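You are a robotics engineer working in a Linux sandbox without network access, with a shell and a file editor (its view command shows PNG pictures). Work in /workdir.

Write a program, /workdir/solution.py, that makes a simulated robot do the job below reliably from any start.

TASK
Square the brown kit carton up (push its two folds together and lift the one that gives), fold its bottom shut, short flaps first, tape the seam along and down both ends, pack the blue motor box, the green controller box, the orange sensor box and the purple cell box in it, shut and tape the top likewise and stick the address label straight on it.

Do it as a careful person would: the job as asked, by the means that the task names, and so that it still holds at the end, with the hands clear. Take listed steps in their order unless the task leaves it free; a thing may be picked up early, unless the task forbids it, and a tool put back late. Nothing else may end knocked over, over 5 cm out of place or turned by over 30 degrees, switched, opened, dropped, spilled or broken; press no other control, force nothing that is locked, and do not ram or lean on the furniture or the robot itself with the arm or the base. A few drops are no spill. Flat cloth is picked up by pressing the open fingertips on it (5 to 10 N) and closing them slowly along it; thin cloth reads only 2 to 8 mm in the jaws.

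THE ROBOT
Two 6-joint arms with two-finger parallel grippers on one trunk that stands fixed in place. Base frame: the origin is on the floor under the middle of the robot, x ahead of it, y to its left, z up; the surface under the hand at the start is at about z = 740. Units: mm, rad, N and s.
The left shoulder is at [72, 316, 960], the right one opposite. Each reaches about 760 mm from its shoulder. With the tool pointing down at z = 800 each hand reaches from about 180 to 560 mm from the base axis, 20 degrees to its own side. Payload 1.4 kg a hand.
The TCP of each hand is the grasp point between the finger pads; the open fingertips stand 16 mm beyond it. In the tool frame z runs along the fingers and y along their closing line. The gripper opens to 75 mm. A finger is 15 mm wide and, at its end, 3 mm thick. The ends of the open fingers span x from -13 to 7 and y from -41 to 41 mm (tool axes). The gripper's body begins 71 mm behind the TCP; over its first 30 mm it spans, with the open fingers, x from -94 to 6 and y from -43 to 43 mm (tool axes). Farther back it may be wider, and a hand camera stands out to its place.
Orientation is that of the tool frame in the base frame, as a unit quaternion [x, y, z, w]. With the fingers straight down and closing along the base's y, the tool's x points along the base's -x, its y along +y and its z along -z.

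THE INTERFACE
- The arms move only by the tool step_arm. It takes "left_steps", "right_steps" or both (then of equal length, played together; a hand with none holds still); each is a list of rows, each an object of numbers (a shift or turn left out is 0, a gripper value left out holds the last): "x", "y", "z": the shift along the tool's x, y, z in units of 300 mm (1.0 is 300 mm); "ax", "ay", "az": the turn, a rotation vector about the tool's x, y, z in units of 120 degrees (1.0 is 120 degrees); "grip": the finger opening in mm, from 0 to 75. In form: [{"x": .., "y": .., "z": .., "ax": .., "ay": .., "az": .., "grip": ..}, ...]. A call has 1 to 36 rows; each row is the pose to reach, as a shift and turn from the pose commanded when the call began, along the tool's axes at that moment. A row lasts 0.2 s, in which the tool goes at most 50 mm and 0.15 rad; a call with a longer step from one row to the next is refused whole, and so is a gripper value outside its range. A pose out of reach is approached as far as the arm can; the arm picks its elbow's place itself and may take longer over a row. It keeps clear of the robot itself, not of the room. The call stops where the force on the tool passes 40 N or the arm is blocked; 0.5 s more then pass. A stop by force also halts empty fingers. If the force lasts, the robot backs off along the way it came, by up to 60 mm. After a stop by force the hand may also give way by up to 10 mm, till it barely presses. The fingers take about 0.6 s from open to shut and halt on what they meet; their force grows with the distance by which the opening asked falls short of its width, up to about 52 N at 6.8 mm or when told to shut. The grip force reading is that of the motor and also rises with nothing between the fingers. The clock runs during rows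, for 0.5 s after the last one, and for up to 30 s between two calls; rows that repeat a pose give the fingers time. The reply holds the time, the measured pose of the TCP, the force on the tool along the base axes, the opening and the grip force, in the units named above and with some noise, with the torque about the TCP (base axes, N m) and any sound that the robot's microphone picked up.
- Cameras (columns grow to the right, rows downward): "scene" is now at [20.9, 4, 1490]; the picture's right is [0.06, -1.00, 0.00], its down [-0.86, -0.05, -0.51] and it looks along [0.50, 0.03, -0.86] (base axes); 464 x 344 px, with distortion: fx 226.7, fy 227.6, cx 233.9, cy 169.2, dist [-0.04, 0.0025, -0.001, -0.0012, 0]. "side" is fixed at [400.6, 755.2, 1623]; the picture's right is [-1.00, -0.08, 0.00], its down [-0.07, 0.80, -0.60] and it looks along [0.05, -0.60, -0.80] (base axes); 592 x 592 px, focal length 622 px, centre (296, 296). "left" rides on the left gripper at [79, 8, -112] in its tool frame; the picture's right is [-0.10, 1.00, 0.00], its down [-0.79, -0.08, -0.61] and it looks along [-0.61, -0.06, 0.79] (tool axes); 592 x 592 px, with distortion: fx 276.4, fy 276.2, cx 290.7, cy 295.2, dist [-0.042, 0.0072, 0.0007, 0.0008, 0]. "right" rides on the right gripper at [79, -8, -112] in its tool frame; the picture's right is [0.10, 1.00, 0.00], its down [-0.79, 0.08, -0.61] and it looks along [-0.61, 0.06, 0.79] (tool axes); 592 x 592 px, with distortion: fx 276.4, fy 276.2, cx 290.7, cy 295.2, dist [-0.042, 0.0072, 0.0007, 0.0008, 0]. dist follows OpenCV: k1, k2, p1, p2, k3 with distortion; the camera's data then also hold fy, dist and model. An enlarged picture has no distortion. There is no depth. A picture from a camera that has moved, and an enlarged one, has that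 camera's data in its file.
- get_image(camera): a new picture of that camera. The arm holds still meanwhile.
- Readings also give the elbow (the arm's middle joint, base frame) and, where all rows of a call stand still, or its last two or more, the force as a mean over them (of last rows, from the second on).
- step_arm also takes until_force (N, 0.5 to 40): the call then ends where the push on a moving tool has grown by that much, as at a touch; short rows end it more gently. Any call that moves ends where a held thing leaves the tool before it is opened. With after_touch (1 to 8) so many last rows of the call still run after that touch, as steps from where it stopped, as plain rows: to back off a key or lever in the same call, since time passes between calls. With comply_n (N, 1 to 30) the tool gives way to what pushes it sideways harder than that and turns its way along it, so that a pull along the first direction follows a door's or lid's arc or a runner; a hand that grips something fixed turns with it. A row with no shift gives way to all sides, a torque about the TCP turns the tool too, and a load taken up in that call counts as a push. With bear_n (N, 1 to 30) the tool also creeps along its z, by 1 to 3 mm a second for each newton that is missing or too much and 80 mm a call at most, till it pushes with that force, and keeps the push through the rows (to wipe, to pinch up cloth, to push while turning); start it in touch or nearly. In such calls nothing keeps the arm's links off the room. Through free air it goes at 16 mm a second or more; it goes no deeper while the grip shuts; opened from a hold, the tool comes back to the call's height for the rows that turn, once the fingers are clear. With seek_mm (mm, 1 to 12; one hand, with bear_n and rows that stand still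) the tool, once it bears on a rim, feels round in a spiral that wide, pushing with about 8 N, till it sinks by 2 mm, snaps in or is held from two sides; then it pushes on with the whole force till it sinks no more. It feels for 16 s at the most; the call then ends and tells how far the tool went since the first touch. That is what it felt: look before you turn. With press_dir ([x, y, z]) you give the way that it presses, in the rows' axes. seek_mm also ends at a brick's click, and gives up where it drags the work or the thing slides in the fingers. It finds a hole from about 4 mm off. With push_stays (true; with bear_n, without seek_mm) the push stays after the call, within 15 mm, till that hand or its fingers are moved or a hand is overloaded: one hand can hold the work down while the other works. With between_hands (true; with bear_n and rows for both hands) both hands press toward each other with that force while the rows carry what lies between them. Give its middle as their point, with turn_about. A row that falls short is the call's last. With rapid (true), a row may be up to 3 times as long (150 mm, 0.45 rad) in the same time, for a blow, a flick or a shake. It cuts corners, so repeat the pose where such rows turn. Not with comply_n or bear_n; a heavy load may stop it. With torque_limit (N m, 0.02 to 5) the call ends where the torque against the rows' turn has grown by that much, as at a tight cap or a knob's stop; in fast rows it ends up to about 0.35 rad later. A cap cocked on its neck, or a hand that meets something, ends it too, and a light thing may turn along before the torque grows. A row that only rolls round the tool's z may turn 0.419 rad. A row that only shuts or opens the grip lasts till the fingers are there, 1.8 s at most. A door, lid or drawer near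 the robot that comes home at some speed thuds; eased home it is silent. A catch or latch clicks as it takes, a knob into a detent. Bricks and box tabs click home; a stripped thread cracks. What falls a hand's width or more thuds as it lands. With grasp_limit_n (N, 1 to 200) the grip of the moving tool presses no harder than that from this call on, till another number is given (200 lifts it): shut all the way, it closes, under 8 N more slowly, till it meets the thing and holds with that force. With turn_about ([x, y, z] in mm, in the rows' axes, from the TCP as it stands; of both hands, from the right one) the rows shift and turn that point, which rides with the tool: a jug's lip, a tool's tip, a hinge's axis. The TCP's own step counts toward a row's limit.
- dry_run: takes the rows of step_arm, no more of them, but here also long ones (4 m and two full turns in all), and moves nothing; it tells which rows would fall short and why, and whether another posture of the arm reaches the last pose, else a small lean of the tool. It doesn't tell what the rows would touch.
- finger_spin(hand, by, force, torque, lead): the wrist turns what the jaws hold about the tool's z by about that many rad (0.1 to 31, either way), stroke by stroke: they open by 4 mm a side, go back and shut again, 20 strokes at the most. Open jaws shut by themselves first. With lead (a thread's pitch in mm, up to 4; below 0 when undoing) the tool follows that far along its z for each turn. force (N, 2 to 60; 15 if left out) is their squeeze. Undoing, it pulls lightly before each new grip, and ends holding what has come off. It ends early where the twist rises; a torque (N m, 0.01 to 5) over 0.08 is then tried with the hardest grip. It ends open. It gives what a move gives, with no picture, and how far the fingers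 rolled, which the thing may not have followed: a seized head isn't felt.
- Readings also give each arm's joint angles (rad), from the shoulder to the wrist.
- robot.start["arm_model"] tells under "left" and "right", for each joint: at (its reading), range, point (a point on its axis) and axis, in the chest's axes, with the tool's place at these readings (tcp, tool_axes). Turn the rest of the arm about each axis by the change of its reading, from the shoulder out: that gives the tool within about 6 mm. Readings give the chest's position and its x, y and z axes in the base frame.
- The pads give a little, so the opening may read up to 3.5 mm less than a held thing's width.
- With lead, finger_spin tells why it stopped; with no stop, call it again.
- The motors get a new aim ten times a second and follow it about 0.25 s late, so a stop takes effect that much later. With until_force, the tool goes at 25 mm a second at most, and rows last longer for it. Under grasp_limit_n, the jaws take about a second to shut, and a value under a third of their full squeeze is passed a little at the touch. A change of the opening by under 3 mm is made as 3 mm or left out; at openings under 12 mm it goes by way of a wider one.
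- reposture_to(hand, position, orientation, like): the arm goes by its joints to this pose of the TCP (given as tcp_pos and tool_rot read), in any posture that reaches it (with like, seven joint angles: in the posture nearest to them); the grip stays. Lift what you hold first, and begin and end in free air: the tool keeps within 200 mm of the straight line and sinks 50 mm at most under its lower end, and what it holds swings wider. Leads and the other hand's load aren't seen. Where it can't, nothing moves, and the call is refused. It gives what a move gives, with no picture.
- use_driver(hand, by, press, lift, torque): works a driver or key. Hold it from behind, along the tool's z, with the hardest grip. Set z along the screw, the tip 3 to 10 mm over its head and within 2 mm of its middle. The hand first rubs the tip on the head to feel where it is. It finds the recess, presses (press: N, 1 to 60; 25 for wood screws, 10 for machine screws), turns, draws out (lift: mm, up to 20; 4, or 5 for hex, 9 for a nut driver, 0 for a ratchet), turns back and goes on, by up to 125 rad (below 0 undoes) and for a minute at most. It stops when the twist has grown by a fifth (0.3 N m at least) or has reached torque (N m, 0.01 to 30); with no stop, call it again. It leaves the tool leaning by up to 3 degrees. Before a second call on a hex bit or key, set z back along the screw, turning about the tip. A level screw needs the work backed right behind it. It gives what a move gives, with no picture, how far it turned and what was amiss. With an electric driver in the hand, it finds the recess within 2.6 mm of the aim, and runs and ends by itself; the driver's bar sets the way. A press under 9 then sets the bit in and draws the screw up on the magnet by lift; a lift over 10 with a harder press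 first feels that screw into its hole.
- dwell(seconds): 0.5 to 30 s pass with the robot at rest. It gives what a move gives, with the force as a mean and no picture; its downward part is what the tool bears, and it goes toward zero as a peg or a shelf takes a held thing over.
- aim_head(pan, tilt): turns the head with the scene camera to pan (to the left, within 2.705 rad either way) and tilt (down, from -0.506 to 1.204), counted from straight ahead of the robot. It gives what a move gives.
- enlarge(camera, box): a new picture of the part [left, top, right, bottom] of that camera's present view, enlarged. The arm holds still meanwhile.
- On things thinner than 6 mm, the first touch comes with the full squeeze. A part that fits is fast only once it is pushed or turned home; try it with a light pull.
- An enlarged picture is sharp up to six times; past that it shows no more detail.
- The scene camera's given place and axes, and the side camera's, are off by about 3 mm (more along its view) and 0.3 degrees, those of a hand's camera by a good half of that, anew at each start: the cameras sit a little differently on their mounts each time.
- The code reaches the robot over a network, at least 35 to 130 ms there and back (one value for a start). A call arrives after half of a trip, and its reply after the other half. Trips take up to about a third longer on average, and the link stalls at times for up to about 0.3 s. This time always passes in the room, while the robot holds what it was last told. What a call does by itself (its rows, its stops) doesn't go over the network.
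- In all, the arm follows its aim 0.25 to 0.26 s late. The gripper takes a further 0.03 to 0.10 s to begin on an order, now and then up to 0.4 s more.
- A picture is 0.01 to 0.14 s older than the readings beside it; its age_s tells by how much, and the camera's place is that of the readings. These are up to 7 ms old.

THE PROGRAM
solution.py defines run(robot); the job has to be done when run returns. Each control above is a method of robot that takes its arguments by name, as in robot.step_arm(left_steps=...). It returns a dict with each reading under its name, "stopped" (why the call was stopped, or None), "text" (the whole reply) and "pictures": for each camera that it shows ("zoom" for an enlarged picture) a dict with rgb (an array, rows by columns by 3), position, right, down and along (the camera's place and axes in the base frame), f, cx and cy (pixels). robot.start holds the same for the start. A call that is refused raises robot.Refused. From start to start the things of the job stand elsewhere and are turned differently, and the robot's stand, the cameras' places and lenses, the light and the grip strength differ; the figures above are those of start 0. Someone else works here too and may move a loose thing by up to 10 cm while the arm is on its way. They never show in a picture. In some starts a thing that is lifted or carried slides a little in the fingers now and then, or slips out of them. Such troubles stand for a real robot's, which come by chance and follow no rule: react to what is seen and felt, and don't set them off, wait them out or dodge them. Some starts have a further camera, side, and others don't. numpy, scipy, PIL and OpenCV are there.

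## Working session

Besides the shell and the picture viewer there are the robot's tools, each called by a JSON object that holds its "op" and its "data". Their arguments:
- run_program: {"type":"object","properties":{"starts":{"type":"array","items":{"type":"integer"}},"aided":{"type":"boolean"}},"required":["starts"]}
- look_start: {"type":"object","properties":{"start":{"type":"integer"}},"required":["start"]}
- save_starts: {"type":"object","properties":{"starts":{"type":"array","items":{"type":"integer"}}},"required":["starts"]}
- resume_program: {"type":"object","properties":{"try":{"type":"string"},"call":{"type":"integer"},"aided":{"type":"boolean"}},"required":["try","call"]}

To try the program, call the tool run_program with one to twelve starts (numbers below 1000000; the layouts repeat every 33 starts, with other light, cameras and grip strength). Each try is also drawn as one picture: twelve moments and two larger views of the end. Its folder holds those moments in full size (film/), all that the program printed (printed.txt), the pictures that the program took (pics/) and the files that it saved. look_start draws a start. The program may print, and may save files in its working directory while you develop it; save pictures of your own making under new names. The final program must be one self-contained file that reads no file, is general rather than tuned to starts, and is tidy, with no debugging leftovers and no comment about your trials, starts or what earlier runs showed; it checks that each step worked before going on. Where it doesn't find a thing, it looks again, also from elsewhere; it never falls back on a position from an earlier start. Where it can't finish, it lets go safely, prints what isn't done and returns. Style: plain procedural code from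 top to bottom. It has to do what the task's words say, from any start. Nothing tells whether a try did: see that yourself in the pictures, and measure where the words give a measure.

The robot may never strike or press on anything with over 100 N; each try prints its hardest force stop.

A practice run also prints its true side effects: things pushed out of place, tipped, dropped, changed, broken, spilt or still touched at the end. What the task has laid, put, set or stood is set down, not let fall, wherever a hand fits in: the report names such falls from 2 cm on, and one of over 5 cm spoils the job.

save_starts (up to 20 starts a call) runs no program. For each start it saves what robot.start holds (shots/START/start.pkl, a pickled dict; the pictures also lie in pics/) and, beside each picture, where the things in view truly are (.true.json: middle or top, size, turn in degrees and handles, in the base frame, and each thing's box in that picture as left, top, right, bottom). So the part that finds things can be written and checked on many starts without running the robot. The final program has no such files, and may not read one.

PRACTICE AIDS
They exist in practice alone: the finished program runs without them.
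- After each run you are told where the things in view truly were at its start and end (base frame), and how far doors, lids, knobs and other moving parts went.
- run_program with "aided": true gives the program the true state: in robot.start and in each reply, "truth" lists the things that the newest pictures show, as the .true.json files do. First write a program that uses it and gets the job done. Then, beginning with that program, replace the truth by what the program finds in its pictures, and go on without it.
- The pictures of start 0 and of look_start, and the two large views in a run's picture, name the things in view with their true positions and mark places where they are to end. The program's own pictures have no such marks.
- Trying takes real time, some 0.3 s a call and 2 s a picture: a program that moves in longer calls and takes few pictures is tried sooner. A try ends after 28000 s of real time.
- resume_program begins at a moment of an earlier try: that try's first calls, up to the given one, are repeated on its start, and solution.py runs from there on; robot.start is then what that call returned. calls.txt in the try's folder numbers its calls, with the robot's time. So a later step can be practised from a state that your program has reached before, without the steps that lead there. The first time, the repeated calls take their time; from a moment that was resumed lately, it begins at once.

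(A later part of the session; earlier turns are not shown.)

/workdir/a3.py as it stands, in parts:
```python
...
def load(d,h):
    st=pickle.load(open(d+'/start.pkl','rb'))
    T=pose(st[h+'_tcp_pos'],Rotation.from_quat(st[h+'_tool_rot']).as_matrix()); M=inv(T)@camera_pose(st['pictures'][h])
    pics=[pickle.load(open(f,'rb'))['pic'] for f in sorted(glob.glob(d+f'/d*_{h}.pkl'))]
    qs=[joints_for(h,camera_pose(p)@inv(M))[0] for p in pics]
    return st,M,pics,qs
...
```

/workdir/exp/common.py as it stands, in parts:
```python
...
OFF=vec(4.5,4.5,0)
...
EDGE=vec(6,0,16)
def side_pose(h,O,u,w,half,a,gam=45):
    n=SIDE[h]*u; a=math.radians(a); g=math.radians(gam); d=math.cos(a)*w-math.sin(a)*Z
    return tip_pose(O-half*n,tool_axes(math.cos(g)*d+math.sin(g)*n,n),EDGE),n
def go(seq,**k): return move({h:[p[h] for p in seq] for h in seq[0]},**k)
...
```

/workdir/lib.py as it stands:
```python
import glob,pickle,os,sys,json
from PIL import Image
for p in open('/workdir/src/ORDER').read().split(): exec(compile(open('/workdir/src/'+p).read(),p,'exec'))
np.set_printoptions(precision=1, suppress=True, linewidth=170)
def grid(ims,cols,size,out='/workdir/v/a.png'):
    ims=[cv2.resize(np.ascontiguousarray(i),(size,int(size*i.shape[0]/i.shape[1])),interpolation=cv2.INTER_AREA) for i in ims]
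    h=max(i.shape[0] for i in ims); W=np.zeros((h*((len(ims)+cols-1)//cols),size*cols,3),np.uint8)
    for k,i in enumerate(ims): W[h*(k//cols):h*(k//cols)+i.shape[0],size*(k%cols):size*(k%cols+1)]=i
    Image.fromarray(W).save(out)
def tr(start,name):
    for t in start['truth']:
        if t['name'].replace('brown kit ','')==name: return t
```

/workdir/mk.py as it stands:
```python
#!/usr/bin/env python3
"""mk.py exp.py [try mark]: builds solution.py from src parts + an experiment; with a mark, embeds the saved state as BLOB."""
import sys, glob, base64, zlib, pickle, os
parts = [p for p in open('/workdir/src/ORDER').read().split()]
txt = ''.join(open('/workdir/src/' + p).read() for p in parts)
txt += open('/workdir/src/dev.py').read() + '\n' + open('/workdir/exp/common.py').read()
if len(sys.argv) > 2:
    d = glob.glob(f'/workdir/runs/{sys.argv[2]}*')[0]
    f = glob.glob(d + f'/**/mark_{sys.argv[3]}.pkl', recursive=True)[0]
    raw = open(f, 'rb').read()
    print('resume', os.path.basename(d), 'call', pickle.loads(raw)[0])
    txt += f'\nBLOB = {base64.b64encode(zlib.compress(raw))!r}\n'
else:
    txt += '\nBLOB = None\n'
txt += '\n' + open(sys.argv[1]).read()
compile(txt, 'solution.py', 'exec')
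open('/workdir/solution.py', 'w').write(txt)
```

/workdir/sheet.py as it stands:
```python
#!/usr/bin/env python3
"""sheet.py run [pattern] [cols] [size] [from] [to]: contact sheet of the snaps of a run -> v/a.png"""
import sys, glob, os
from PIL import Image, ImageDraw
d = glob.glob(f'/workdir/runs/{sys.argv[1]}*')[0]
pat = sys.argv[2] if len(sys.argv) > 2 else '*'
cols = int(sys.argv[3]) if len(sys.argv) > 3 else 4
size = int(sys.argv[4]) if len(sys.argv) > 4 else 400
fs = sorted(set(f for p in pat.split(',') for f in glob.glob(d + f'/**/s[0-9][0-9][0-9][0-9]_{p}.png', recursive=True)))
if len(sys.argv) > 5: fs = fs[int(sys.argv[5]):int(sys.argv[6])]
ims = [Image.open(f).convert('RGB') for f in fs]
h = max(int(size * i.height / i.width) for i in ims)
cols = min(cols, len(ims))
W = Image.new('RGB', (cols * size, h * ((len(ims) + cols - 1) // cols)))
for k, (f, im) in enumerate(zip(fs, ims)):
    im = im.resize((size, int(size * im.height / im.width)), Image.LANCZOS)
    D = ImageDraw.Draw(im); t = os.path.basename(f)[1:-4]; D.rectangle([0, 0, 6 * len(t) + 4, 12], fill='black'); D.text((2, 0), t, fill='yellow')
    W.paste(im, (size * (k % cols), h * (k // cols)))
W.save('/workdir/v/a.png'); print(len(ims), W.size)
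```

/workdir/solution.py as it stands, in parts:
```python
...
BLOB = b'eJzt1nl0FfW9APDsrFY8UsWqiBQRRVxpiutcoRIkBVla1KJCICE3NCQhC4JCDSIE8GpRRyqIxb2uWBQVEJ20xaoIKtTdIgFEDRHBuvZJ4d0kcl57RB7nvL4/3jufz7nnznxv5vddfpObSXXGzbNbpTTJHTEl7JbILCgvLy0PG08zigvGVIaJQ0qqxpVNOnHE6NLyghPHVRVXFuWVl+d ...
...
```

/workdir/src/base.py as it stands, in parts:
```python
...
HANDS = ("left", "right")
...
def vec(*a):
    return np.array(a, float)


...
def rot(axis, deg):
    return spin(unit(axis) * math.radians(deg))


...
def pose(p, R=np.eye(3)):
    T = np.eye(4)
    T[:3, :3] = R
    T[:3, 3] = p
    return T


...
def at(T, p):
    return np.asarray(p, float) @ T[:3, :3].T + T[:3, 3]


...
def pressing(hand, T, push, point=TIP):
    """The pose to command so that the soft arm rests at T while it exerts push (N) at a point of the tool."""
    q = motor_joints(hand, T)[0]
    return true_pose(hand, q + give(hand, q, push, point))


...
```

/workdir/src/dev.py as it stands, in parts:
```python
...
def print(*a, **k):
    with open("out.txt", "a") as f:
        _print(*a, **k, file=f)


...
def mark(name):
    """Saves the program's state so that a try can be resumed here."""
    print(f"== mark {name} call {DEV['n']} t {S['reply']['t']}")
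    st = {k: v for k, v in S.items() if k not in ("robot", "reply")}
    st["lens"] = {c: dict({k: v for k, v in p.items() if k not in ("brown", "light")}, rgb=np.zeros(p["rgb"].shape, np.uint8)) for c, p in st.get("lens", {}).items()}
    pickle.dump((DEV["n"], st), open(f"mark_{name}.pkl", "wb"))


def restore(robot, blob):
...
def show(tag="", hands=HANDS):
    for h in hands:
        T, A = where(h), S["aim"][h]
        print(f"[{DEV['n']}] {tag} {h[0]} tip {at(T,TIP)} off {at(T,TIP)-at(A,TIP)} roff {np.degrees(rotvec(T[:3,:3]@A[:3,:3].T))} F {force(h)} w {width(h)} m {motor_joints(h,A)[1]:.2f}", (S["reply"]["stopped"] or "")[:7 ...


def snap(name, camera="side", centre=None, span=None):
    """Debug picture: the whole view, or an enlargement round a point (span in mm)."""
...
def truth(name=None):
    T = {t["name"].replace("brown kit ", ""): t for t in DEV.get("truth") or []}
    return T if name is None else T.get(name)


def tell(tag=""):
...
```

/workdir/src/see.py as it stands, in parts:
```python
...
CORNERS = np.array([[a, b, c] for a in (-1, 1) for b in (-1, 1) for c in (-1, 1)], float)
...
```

```bash
cd /workdir; cat runs/036*/out.txt | cut -c1-200; ./sheet.py 036 '*' 4 450
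```

```text
{'left': 18, 'right': 24} {'left': np.float64(0.19), 'right': np.float64(0.18)}
[108] beside l tip [443.7 184.5 850.5] off [-2.  -1.8  3.9] roff [-0.9 -0.1 -1.3] F [-0.2  0.4  0.4] w 49.9 m 0.22 
[108] beside r tip [435.5 -74.6 855.1] off [-3.9  7.8 12.7] roff [ 1.5 -0.9  1.6] F [ 0.   2.  -0.8] w 49.7 m 0.20 
[109] squeezed l tip [440.1 171.5 855.8] off [15.1 17.4  1.6] roff [ 0.5 -1.   4.3] F [0.7 8.3 0. ] w 49.9 m 0.19 
[109] squeezed r tip [430. -61. 855.] off [ 11.7 -17.3  -5.2] roff [-0.7  1.2 -4.3] F [ 0.1 -7.6 -1. ] w 49.9 m 0.20 
[110]  carton ([425.0, 52.0, 743.0], -93.0, 1) bw=89.1 ltf=1.2 lw=90.9 rw=90.9
[111] lifted l tip [440.6 171.1 937.2] off [14.7 17.3 -2.1] roff [ 0.6 -0.7  4.3] F [ 1.1  7.  -4.3] w 49.9 m 0.43 
[111] lifted r tip [430.3 -61.  936.6] off [ 11.9 -17.8 -10.2] roff [-1.5  1.7 -4.5] F [ 1.5 -6.2 -3.1] w 49.9 m 0.35 
[112]  carton ([427.0, 52.0, 825.0], -93.0, 0) bw=88.9 ltf=1.2 lw=91.2 rw=91.1
[113] turned l tip [440.7 147.9 943.5] off [-2.4  1.   6.4] roff [-0.9 -0.6 -0.6] F [-2.  -0.4  0.7] w 49.9 m 0.51 
[113] turned r tip [432.6 -41.9 947.3] off [-5.2  4.8  5.1] roff [ 0.8 -0.3  1.3] F [-5.5 -0.6  0. ] w 49.9 m 0.26 
[114]  carton ([412.0, 53.0, 742.0], -106.0, 0) bw=96.6 ftf=1.2 ltf=1.2 lw=83.4 rw=83.4
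[115] turned l tip [454.  139.7 933.3] off [-2.1 -1.3  8.1] roff [-1.3 -0.7 -0.8] F [-3.3 -0.8 -0.3] w 49.9 m 0.57 
[115] turned r tip [447.1 -47.2 932.7] off [-5.   3.4  4.8] roff [ 0.5 -0.4  1. ] F [ 1.4  0.8 -0.4] w 49.9 m 0.26 
[116]  carton ([412.0, 53.0, 742.0], -106.0, 0) bw=96.6 ftf=1.2 ltf=1.2 lw=83.4 rw=83.4
[117] turned l tip [459.8 135.4 915.1] off [-1.4 -1.1  7.9] roff [-1.2 -1.  -1. ] F [-3.8 -1.   0.5] w 49.9 m 0.22 
[117] turned r tip [453.7 -49.8 917.5] off [-4.8  5.   9.1] roff [ 1.  -0.4  1.1] F [-6.2  0.8 -0.1] w 49.9 m 0.18 
[118]  carton ([412.0, 53.0, 742.0], -106.0, 0) btf=1.3 bw=96.6 ftf=1.2 ltf=1.2 lw=83.4 rw=83.4
[119] down l tip [466.9 133.  898.2] off [ 6.4 -4.4 27.1] roff [-3.6 -2.2  0.3] F [-4.1 -0.3  4.5] w 49.9 m 0.32 
[119] down r tip [464.5 -51.5 909.3] off [ 6.4  4.2 37.3] roff [ 4.1 -3.1  0.1] F [-4.5 -2.1  7.6] w 49.7 m 0.27 
[120]  carton ([413.0, 53.0, 746.0], -106.0, 5) btf=5.7 bw=97.0 ftf=4.9 ltf=1.2 lw=83.0 rtf=1.6 rw=83.0
[122]  carton ([391.0, 44.0, 742.0], -94.0, 0) btf=1.5 bw=120.9 lw=59.1 rw=59.1
{'name': 'brown kit carton', 'centre': [391.0, 44.0, 742.0], 'size': [220.0, 101.0, 4.0], 'yaw': -94.0, 'tilt': 0, 'foot_top_z': [740.0, 743.0]}
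== mark stand call 122 t 140.4
7 (1800, 900)
```

View /workdir/v/a.png

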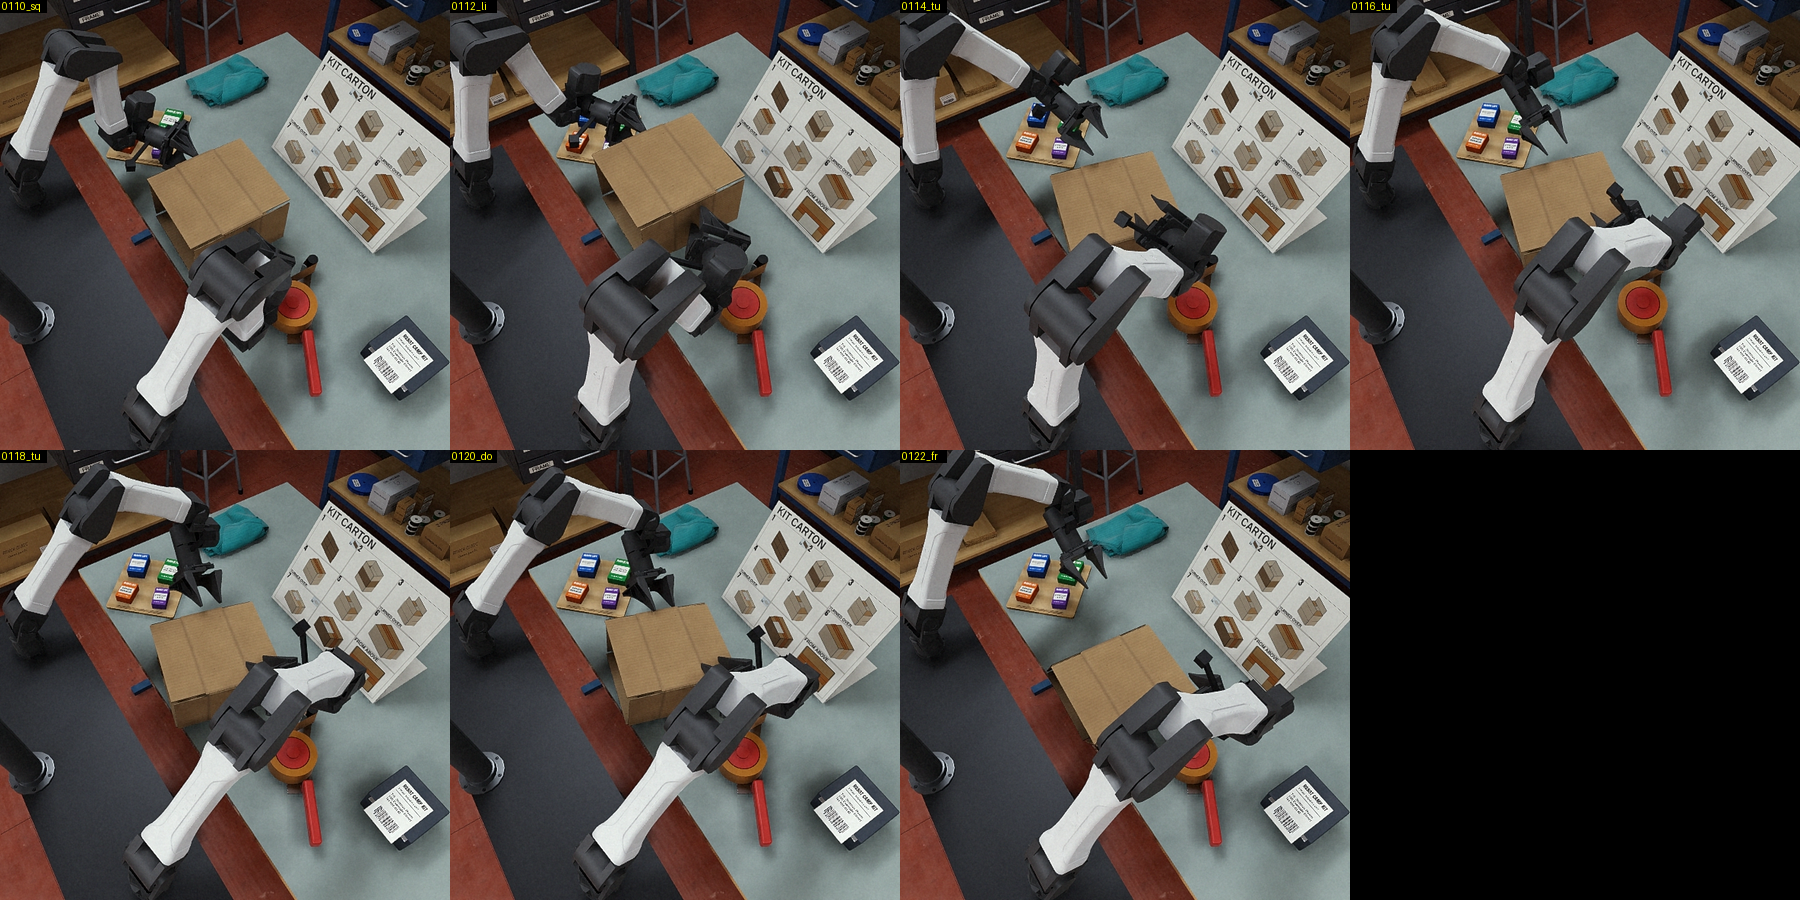

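```bash
cd /workdir; cat > exp/q4.py <<'E'
def run(robot):
    restore(robot,BLOB)
    O=vec(453,58,740+78)+OFF; u=-Y; w=X; half=113.5
    def P(up,f,out=0,lift=0,t=0,gam=52):
        r={}
        for h in HANDS:
            T,n=side_pose(h,O+up*Z+vec(-t/3,-t/4,0)+rot(Y,t)@(30*Z),u,w,half+out,20+t,gam+(f-8)*0.65); r[h]=pressing(h,T,f*n+lift*Z,EDGE)
        return r
    go([P(85,16,0,1.2)],speed=60); show('harder')
    for t in (8,14,25,45,70,90):
        go([P(85,16,0,1.2,t)],speed=80,turn=0.5); show(f't{t}'); snap(f't{t}',centre=O+80*Z,span=500); tell()
        if truth('carton')['centre'][2]<760: return
    go([P(47,16,0,0,90)],speed=60); show('down')
    go([P(47,0,0,0,90),P(47,0,25,0,90),P(120,0,50,0,70)],speed=80);  snap('fr',centre=O+80*Z,span=500); tell(); print(truth('carton'))
    mark('stand')
E
./mk.py exp/q4.py 035 up
```

```text
resume 035_start45 call 95
```

{"op": "resume_program", "data": {"try": "035_start45", "call": 95, "aided": true}}

```text
start 45: the program ran to its end; ended at 121 s after 7 calls; force stops 0; side effects: none; picture: runs/037_start45/film.png
truly, at the start (base frame, mm): brown kit carton middle [479.0, 34.0, 742.0], turned -90.0 degrees; blue motor box middle [431.0, 501.0, 762.0], turned -42.0 degrees; brown kit carton inside top [435.0, 34.0, 818.0], turned -90.0 degrees; green controller box middle [499.0, 429.0, 759.0], turned -49.0 degrees; orange sensor box middle [354.0, 425.0, 760.0], turned -51.0 degrees; purple cell box middle [424.0, 353.0, 759.0], turned -40.0 degrees; address label middle [529.0, -450.0, 815.0], turned -90.0 degrees; red tape gun middle [476.0, -295.0, 769.0], turned 0.0 degrees; label feeder middle [555.0, -450.0, 777.0], turned -90.0 degrees; brown kit carton right bottom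 flap middle [394.0, -151.0, 744.0], turned to -0.0 degrees (shut 90.0, open 0.0); order board middle [425.0, 425.0, 744.0], turned -45.0 degrees; brown kit carton back bottom flap middle [390.0, -116.0, 751.0], turned to 0.0 degrees (shut 90.0, open 0.0); brown kit carton right wall middle [479.0, -151.0, 744.0], turned to 2.0 degrees (shut 90.0, open 0.0); brown kit carton back wall middle [479.0, -116.0, 751.0], turned to 178.0 degrees (shut 90.0, open 0.0); brown kit carton back top flap middle [568.0, -116.0, 751.0], turned to 0.0 degrees (shut 90.0, open 0.0)
truly, at the end (base frame, mm): brown kit carton middle [431.0, 57.0, 742.0], turned -91.0 degrees; blue motor box middle [431.0, 501.0, 762.0], turned -42.0 degrees; green controller box middle [499.0, 429.0, 759.0], turned -49.0 degrees; orange sensor box middle [354.0, 425.0, 760.0], turned -51.0 degrees; purple cell box middle [424.0, 353.0, 759.0], turned -40.0 degrees; address label middle [529.0, -450.0, 815.0], turned -90.0 degrees; brown kit carton back wall middle [431.0, 51.0, 895.0], turned to 92.6 degrees (shut 90.0, open 0.0); brown kit carton left wall middle [433.0, 166.0, 819.0], turned to 87.4 degrees (shut 90.0, open 0.0); brown kit carton right wall middle [429.0, -58.0, 819.0], turned to 87.4 degrees (shut 90.0, open 0.0); brown kit carton back top flap middle [520.0, 49.0, 895.0], turned to 0.2 degrees (shut 90.0, open 0.0); brown kit carton back bottom flap middle [342.0, 52.0, 895.0], turned to 0.3 degrees (shut 90.0, open 0.0); brown kit carton left top flap middle [518.0, 164.0, 819.0], turned to 1.1 degrees (shut 90.0, open 0.0); brown kit carton right top flap middle [514.0, -59.0, 818.0], turned to 0.9 degrees (shut 90.0, open 0.0); brown kit carton left bottom flap middle [348.0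, 167.0, 819.0], turned to 0.0 degrees (shut 90.0, open 0.0); brown kit carton right bottom flap middle [344.0, -56.0, 818.0], turned to -0.0 degrees (shut 90.0, open 0.0); brown kit carton front bottom flap middle [342.0, 59.0, 742.0], turned to 1.1 degrees (shut 90.0, open 0.0)
truly, parts that move: brown kit carton right bottom flap turns from 90 (shut) to 0 (open) degrees: -0 at the start, -0 to -0 on the way, -0 at the end; brown kit carton back bottom flap turns from 90 (shut) to 0 (open) degrees: 0 at the start, 0 to 0.3 on the way, 0.3 at the end; brown kit carton right wall turns from 90 (shut) to 0 (open) degrees: 2 at the start, 2 to 91.1 on the way, 87.4 at the end; brown kit carton back wall turns from 90 (shut) to 0 (open) degrees: 178 at the start, 88.9 to 178 on the way, 92.6 at the end; brown kit carton back top flap turns from 90 (shut) to 0 (open) degrees: 0 at the start, 0 to 0.2 on the way, 0.2 at the end; brown kit carton left wall turns from 90 (shut) to 0 (open) degrees: 78.9 at the start, 78.9 to 91.1 on the way, 87.4 at the end; brown kit carton right top flap turns from 90 (shut) to 0 (open) degrees: 1 at the start, 0.9 to 1 on the way, 0.9 at the end; brown kit carton left top flap turns from 90 (shut) to 0 (open) degrees: 1.2 at the start, 1.1 to 1.2 on the way, 1.1 at the end
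```

```bash
cd /workdir; cat runs/037*/out.txt | cut -c1-200; ./sheet.py 037 '*' 4 450
```

```text
[96] harder l tip [468.9 180.7 933.8] off [34.3 36.9 -5.7] roff [ 3.4 -0.8 11.2] F [-1.9 15.   0.1] w 59.8 m 0.28 
[96] harder r tip [462.1 -49.5 936.6] off [ 33.1 -34.7 -11.3] roff [-2.   1.4 -9.9] F [ -0.8 -15.2  -0.8] w 59.8 m 0.38 
[97] t8 l tip [466.8 179.6 929.3] off [ 30.2  38.1 -11.7] roff [ 3.9 -0.7 10.1] F [ 2.4 15.3  1. ] w 59.8 m 0.30 
[97] t8 r tip [459.7 -50.5 932.7] off [ 28.4 -34.1 -16. ] roff [-2.4  1.7 -8.8] F [ -1.8 -14.   -0.9] w 59.8 m 0.35 
[98]  carton ([440.0, 62.0, 822.0], -90.0, 8) bw=89.3 ltf=1.2 lw=90.7 rtf=1.0 rw=90.7
[99] t14 l tip [465.5 178.3 929.3] off [ 27.3  38.7 -12.4] roff [ 4.1 -0.9  9.4] F [-0.4 13.8 -4.1] w 59.8 m 0.31 
[99] t14 r tip [460.7 -52.1 931.2] off [ 27.8 -34.4 -17.7] roff [-2.9  1.5 -8.5] F [ -1.9 -14.2  -2. ] w 59.8 m 0.33 
[100]  carton ([429.0, 61.0, 824.0], -90.0, 14) bw=88.9 ltf=1.2 lw=91.1 rtf=1.0 rw=91.1
[101] t25 l tip [443.8 135.4 937.7] off [ 2.5 -1.  -4.2] roff [ 1.8 -1.3  0.9] F [-1.3 -1.3 -0.5] w 59.8 m 0.33 
[101] t25 r tip [438.7 -22.2 942.7] off [ 3.  -2.2 -5.3] roff [-0.5  0.  -0.7] F [ 2.4  1.1 -1.5] w 59.8 m 0.30 
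[102]  carton ([431.0, 57.0, 742.0], -91.0, 0) bw=92.6 ltf=1.1 lw=87.4 rw=87.4
3 (1350, 450)
```

View /workdir/v/a.png

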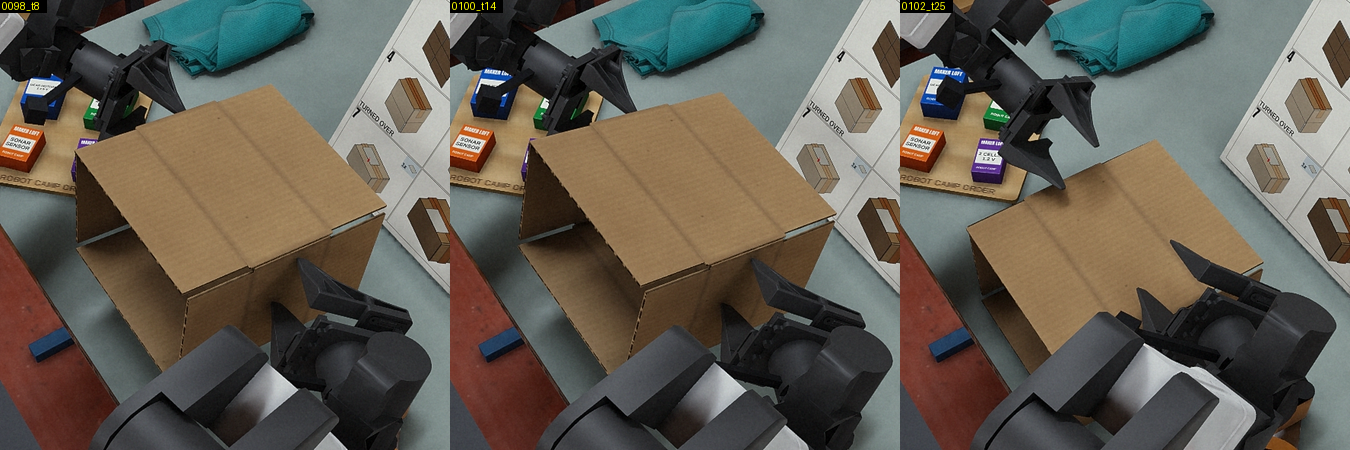

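```bash
cd /workdir; cat > a14.py <<'E'
exec(open('lib.py').read())
A=pickle.load(open('v/all.pkl','rb'))
print(type(A), type(A[0]))
for k in range(33):
    T=A[k] if isinstance(A[k],dict) else {t['name']:t for t in A[k]}
    g=lambda n:[t for m,t in T.items() if m.endswith(n)]
    c=g('kit carton'); b=g('order board'); u=g('tape gun'); f=g('feeder'); l=g('address label')
    s=f'{k:2d} '
    if c: s+=f"carton {c[0]['centre'][:2]} {c[0]['yaw']}"
    if b:
        P=at(pose(b[0]['centre'],rot(Z,b[0]['yaw'])),CORNERS*np.array(b[0]['size'])/2); i=P[:,1].argmin(); s+=f" | board {b[0]['centre'][:2]} {b[0]['yaw']} ymin {P[i,1]:.0f} at x {P[i,0]:.0f}"
    if u: s+=f" | gun {u[0]['centre'][:2]} {u[0]['yaw']}"
    if f: s+=f" | feeder {f[0]['centre'][:2]} {f[0]['yaw']}"
    print(s.replace('.0',''))
print(b[0]['size'])
E
python3 a14.py
```

```text
<class 'dict'> <class 'dict'>
 0 carton [423, 109] -75 | board [404, 407] -89 ymin 305 at x 301
 1  | board [434, 344] 158 ymin 209 at x 487 | gun [480, -248] -2
 2 carton [495, 36] -98 | gun [475, -296] -1
 3 carton [384, 60] -76 | board [382, 446] -175 ymin 333 at x 292 | gun [405, -287] -5 | feeder [435, -454] -71
 4 carton [506, 72] -85
 5 carton [395, -30] -92 | board [307, 283] 79 ymin 165 at x 391
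 6 carton [445, 82] -88 | gun [417, -239] -3
 7 carton [472, 32] -97 | board [438, 421] -172 ymin 303 at x 354 | gun [458, -295] -2 | feeder [506, -461] -71
 8 carton [411, 68] -81 | board [437, 372] -154 ymin 234 at x 393
 9 carton [464, -26] -92
10 carton [335, 61] -103 | board [307, 324] 90 ymin 224 at x 412
11 carton [468, 58] -101 | board [470, 394] 54 ymin 251 at x 496
12 carton [479, 34] -90 | board [425, 425] -45 ymin 280 at x 421 | gun [476, -295] 0 | feeder [555, -450] -90
13 carton [379, -16] -90 | board [364, 321] -112 ymin 189 at x 424 | gun [376, -345] 0 | feeder [455, -500] -90
14 carton [416, 8] -70
15 carton [427, 20] -64
16 carton [478, 100] -96 | board [466, 377] 30 ymin 236 at x 432
17 carton [366, 82] -86 | board [405, 355] -142 ymin 211 at x 391
18 carton [487, -46] -69 | board [500, 276] 31 ymin 134 at x 468
19 carton [529, 34] -90 | gun [516, -289] -3
20 carton [313, -15] -66 | board [343, 273] 6 ymin 158 at x 255
21 carton [391, 0] -95 | board [336, 340] -174 ymin 225 at x 248 | gun [437, -341] -1 | feeder [454, -494] -88
22 carton [489, 158] -87
23 carton [397, -29] -89
24 carton [530, 134] -87 | board [480, 396] 20 ymin 263 at x 422 | gun [533, -240] -3
25 carton [423, 50] -84 | board [399, 387] -24 ymin 250 at x 448 | gun [431, -292] -2 | feeder [527, -441] -94
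26 carton [408, 129] -77 | board [388, 447] -143 ymin 303 at x 371
27 carton [317, 89] -95 | board [314, 341] 82 ymin 227 at x 404
28 carton [467, -42] -108 | board [430, 323] -27 ymin 184 at x 471 | gun [482, -410] 2 | feeder [557, -558] -94
29 carton [476, 46] -80 | board [448, 433] 86 ymin 326 at x 546 | gun [553, -290] 5 | feeder [565, -456] -76
30 carton [429, 34] -90 | board [364, 361] -69 ymin 230 at x 302
31 carton [479, 84] -90 | gun [476, -245] 0
32 carton [369, 97] -94 | board [324, 388] 82 ymin 274 at x 414 | gun [362, -226] -7
[200.0, 210.0, 8.0]
```

```bash
cd /workdir; ls runs/022*/ runs/019* runs/020* | grep -E "png|pkl" | tr '\n' ' '; ./sheet.py 022 'home,rest,resth,up' 2 800
```

```text
film.png mark_end.pkl s0050_dwell.png s0052_free1.png s0054_free1b.png s0056_over.png s0058_free2.png film.png p0030_scene.pkl p0032_g0.pkl p0035_g1.pkl p0037_g3.pkl p0039_g4.pkl p0041_g6.pkl s0030_scene.png s0032_g0.png s0035_g1.png s0037_g3.png s0039_g4.png s0041_g6.png film.png mark_held.pkl mark_rest.pkl p0064_home.pkl p0071_lifted.pkl p0078_rest.pkl p0079_resth.pkl p0086_up.pkl s0064_home.png s0071_lifted.png s0078_rest.png s0079_resth.png s0086_up.png s0087_side.png 4 (1600, 1600)
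```

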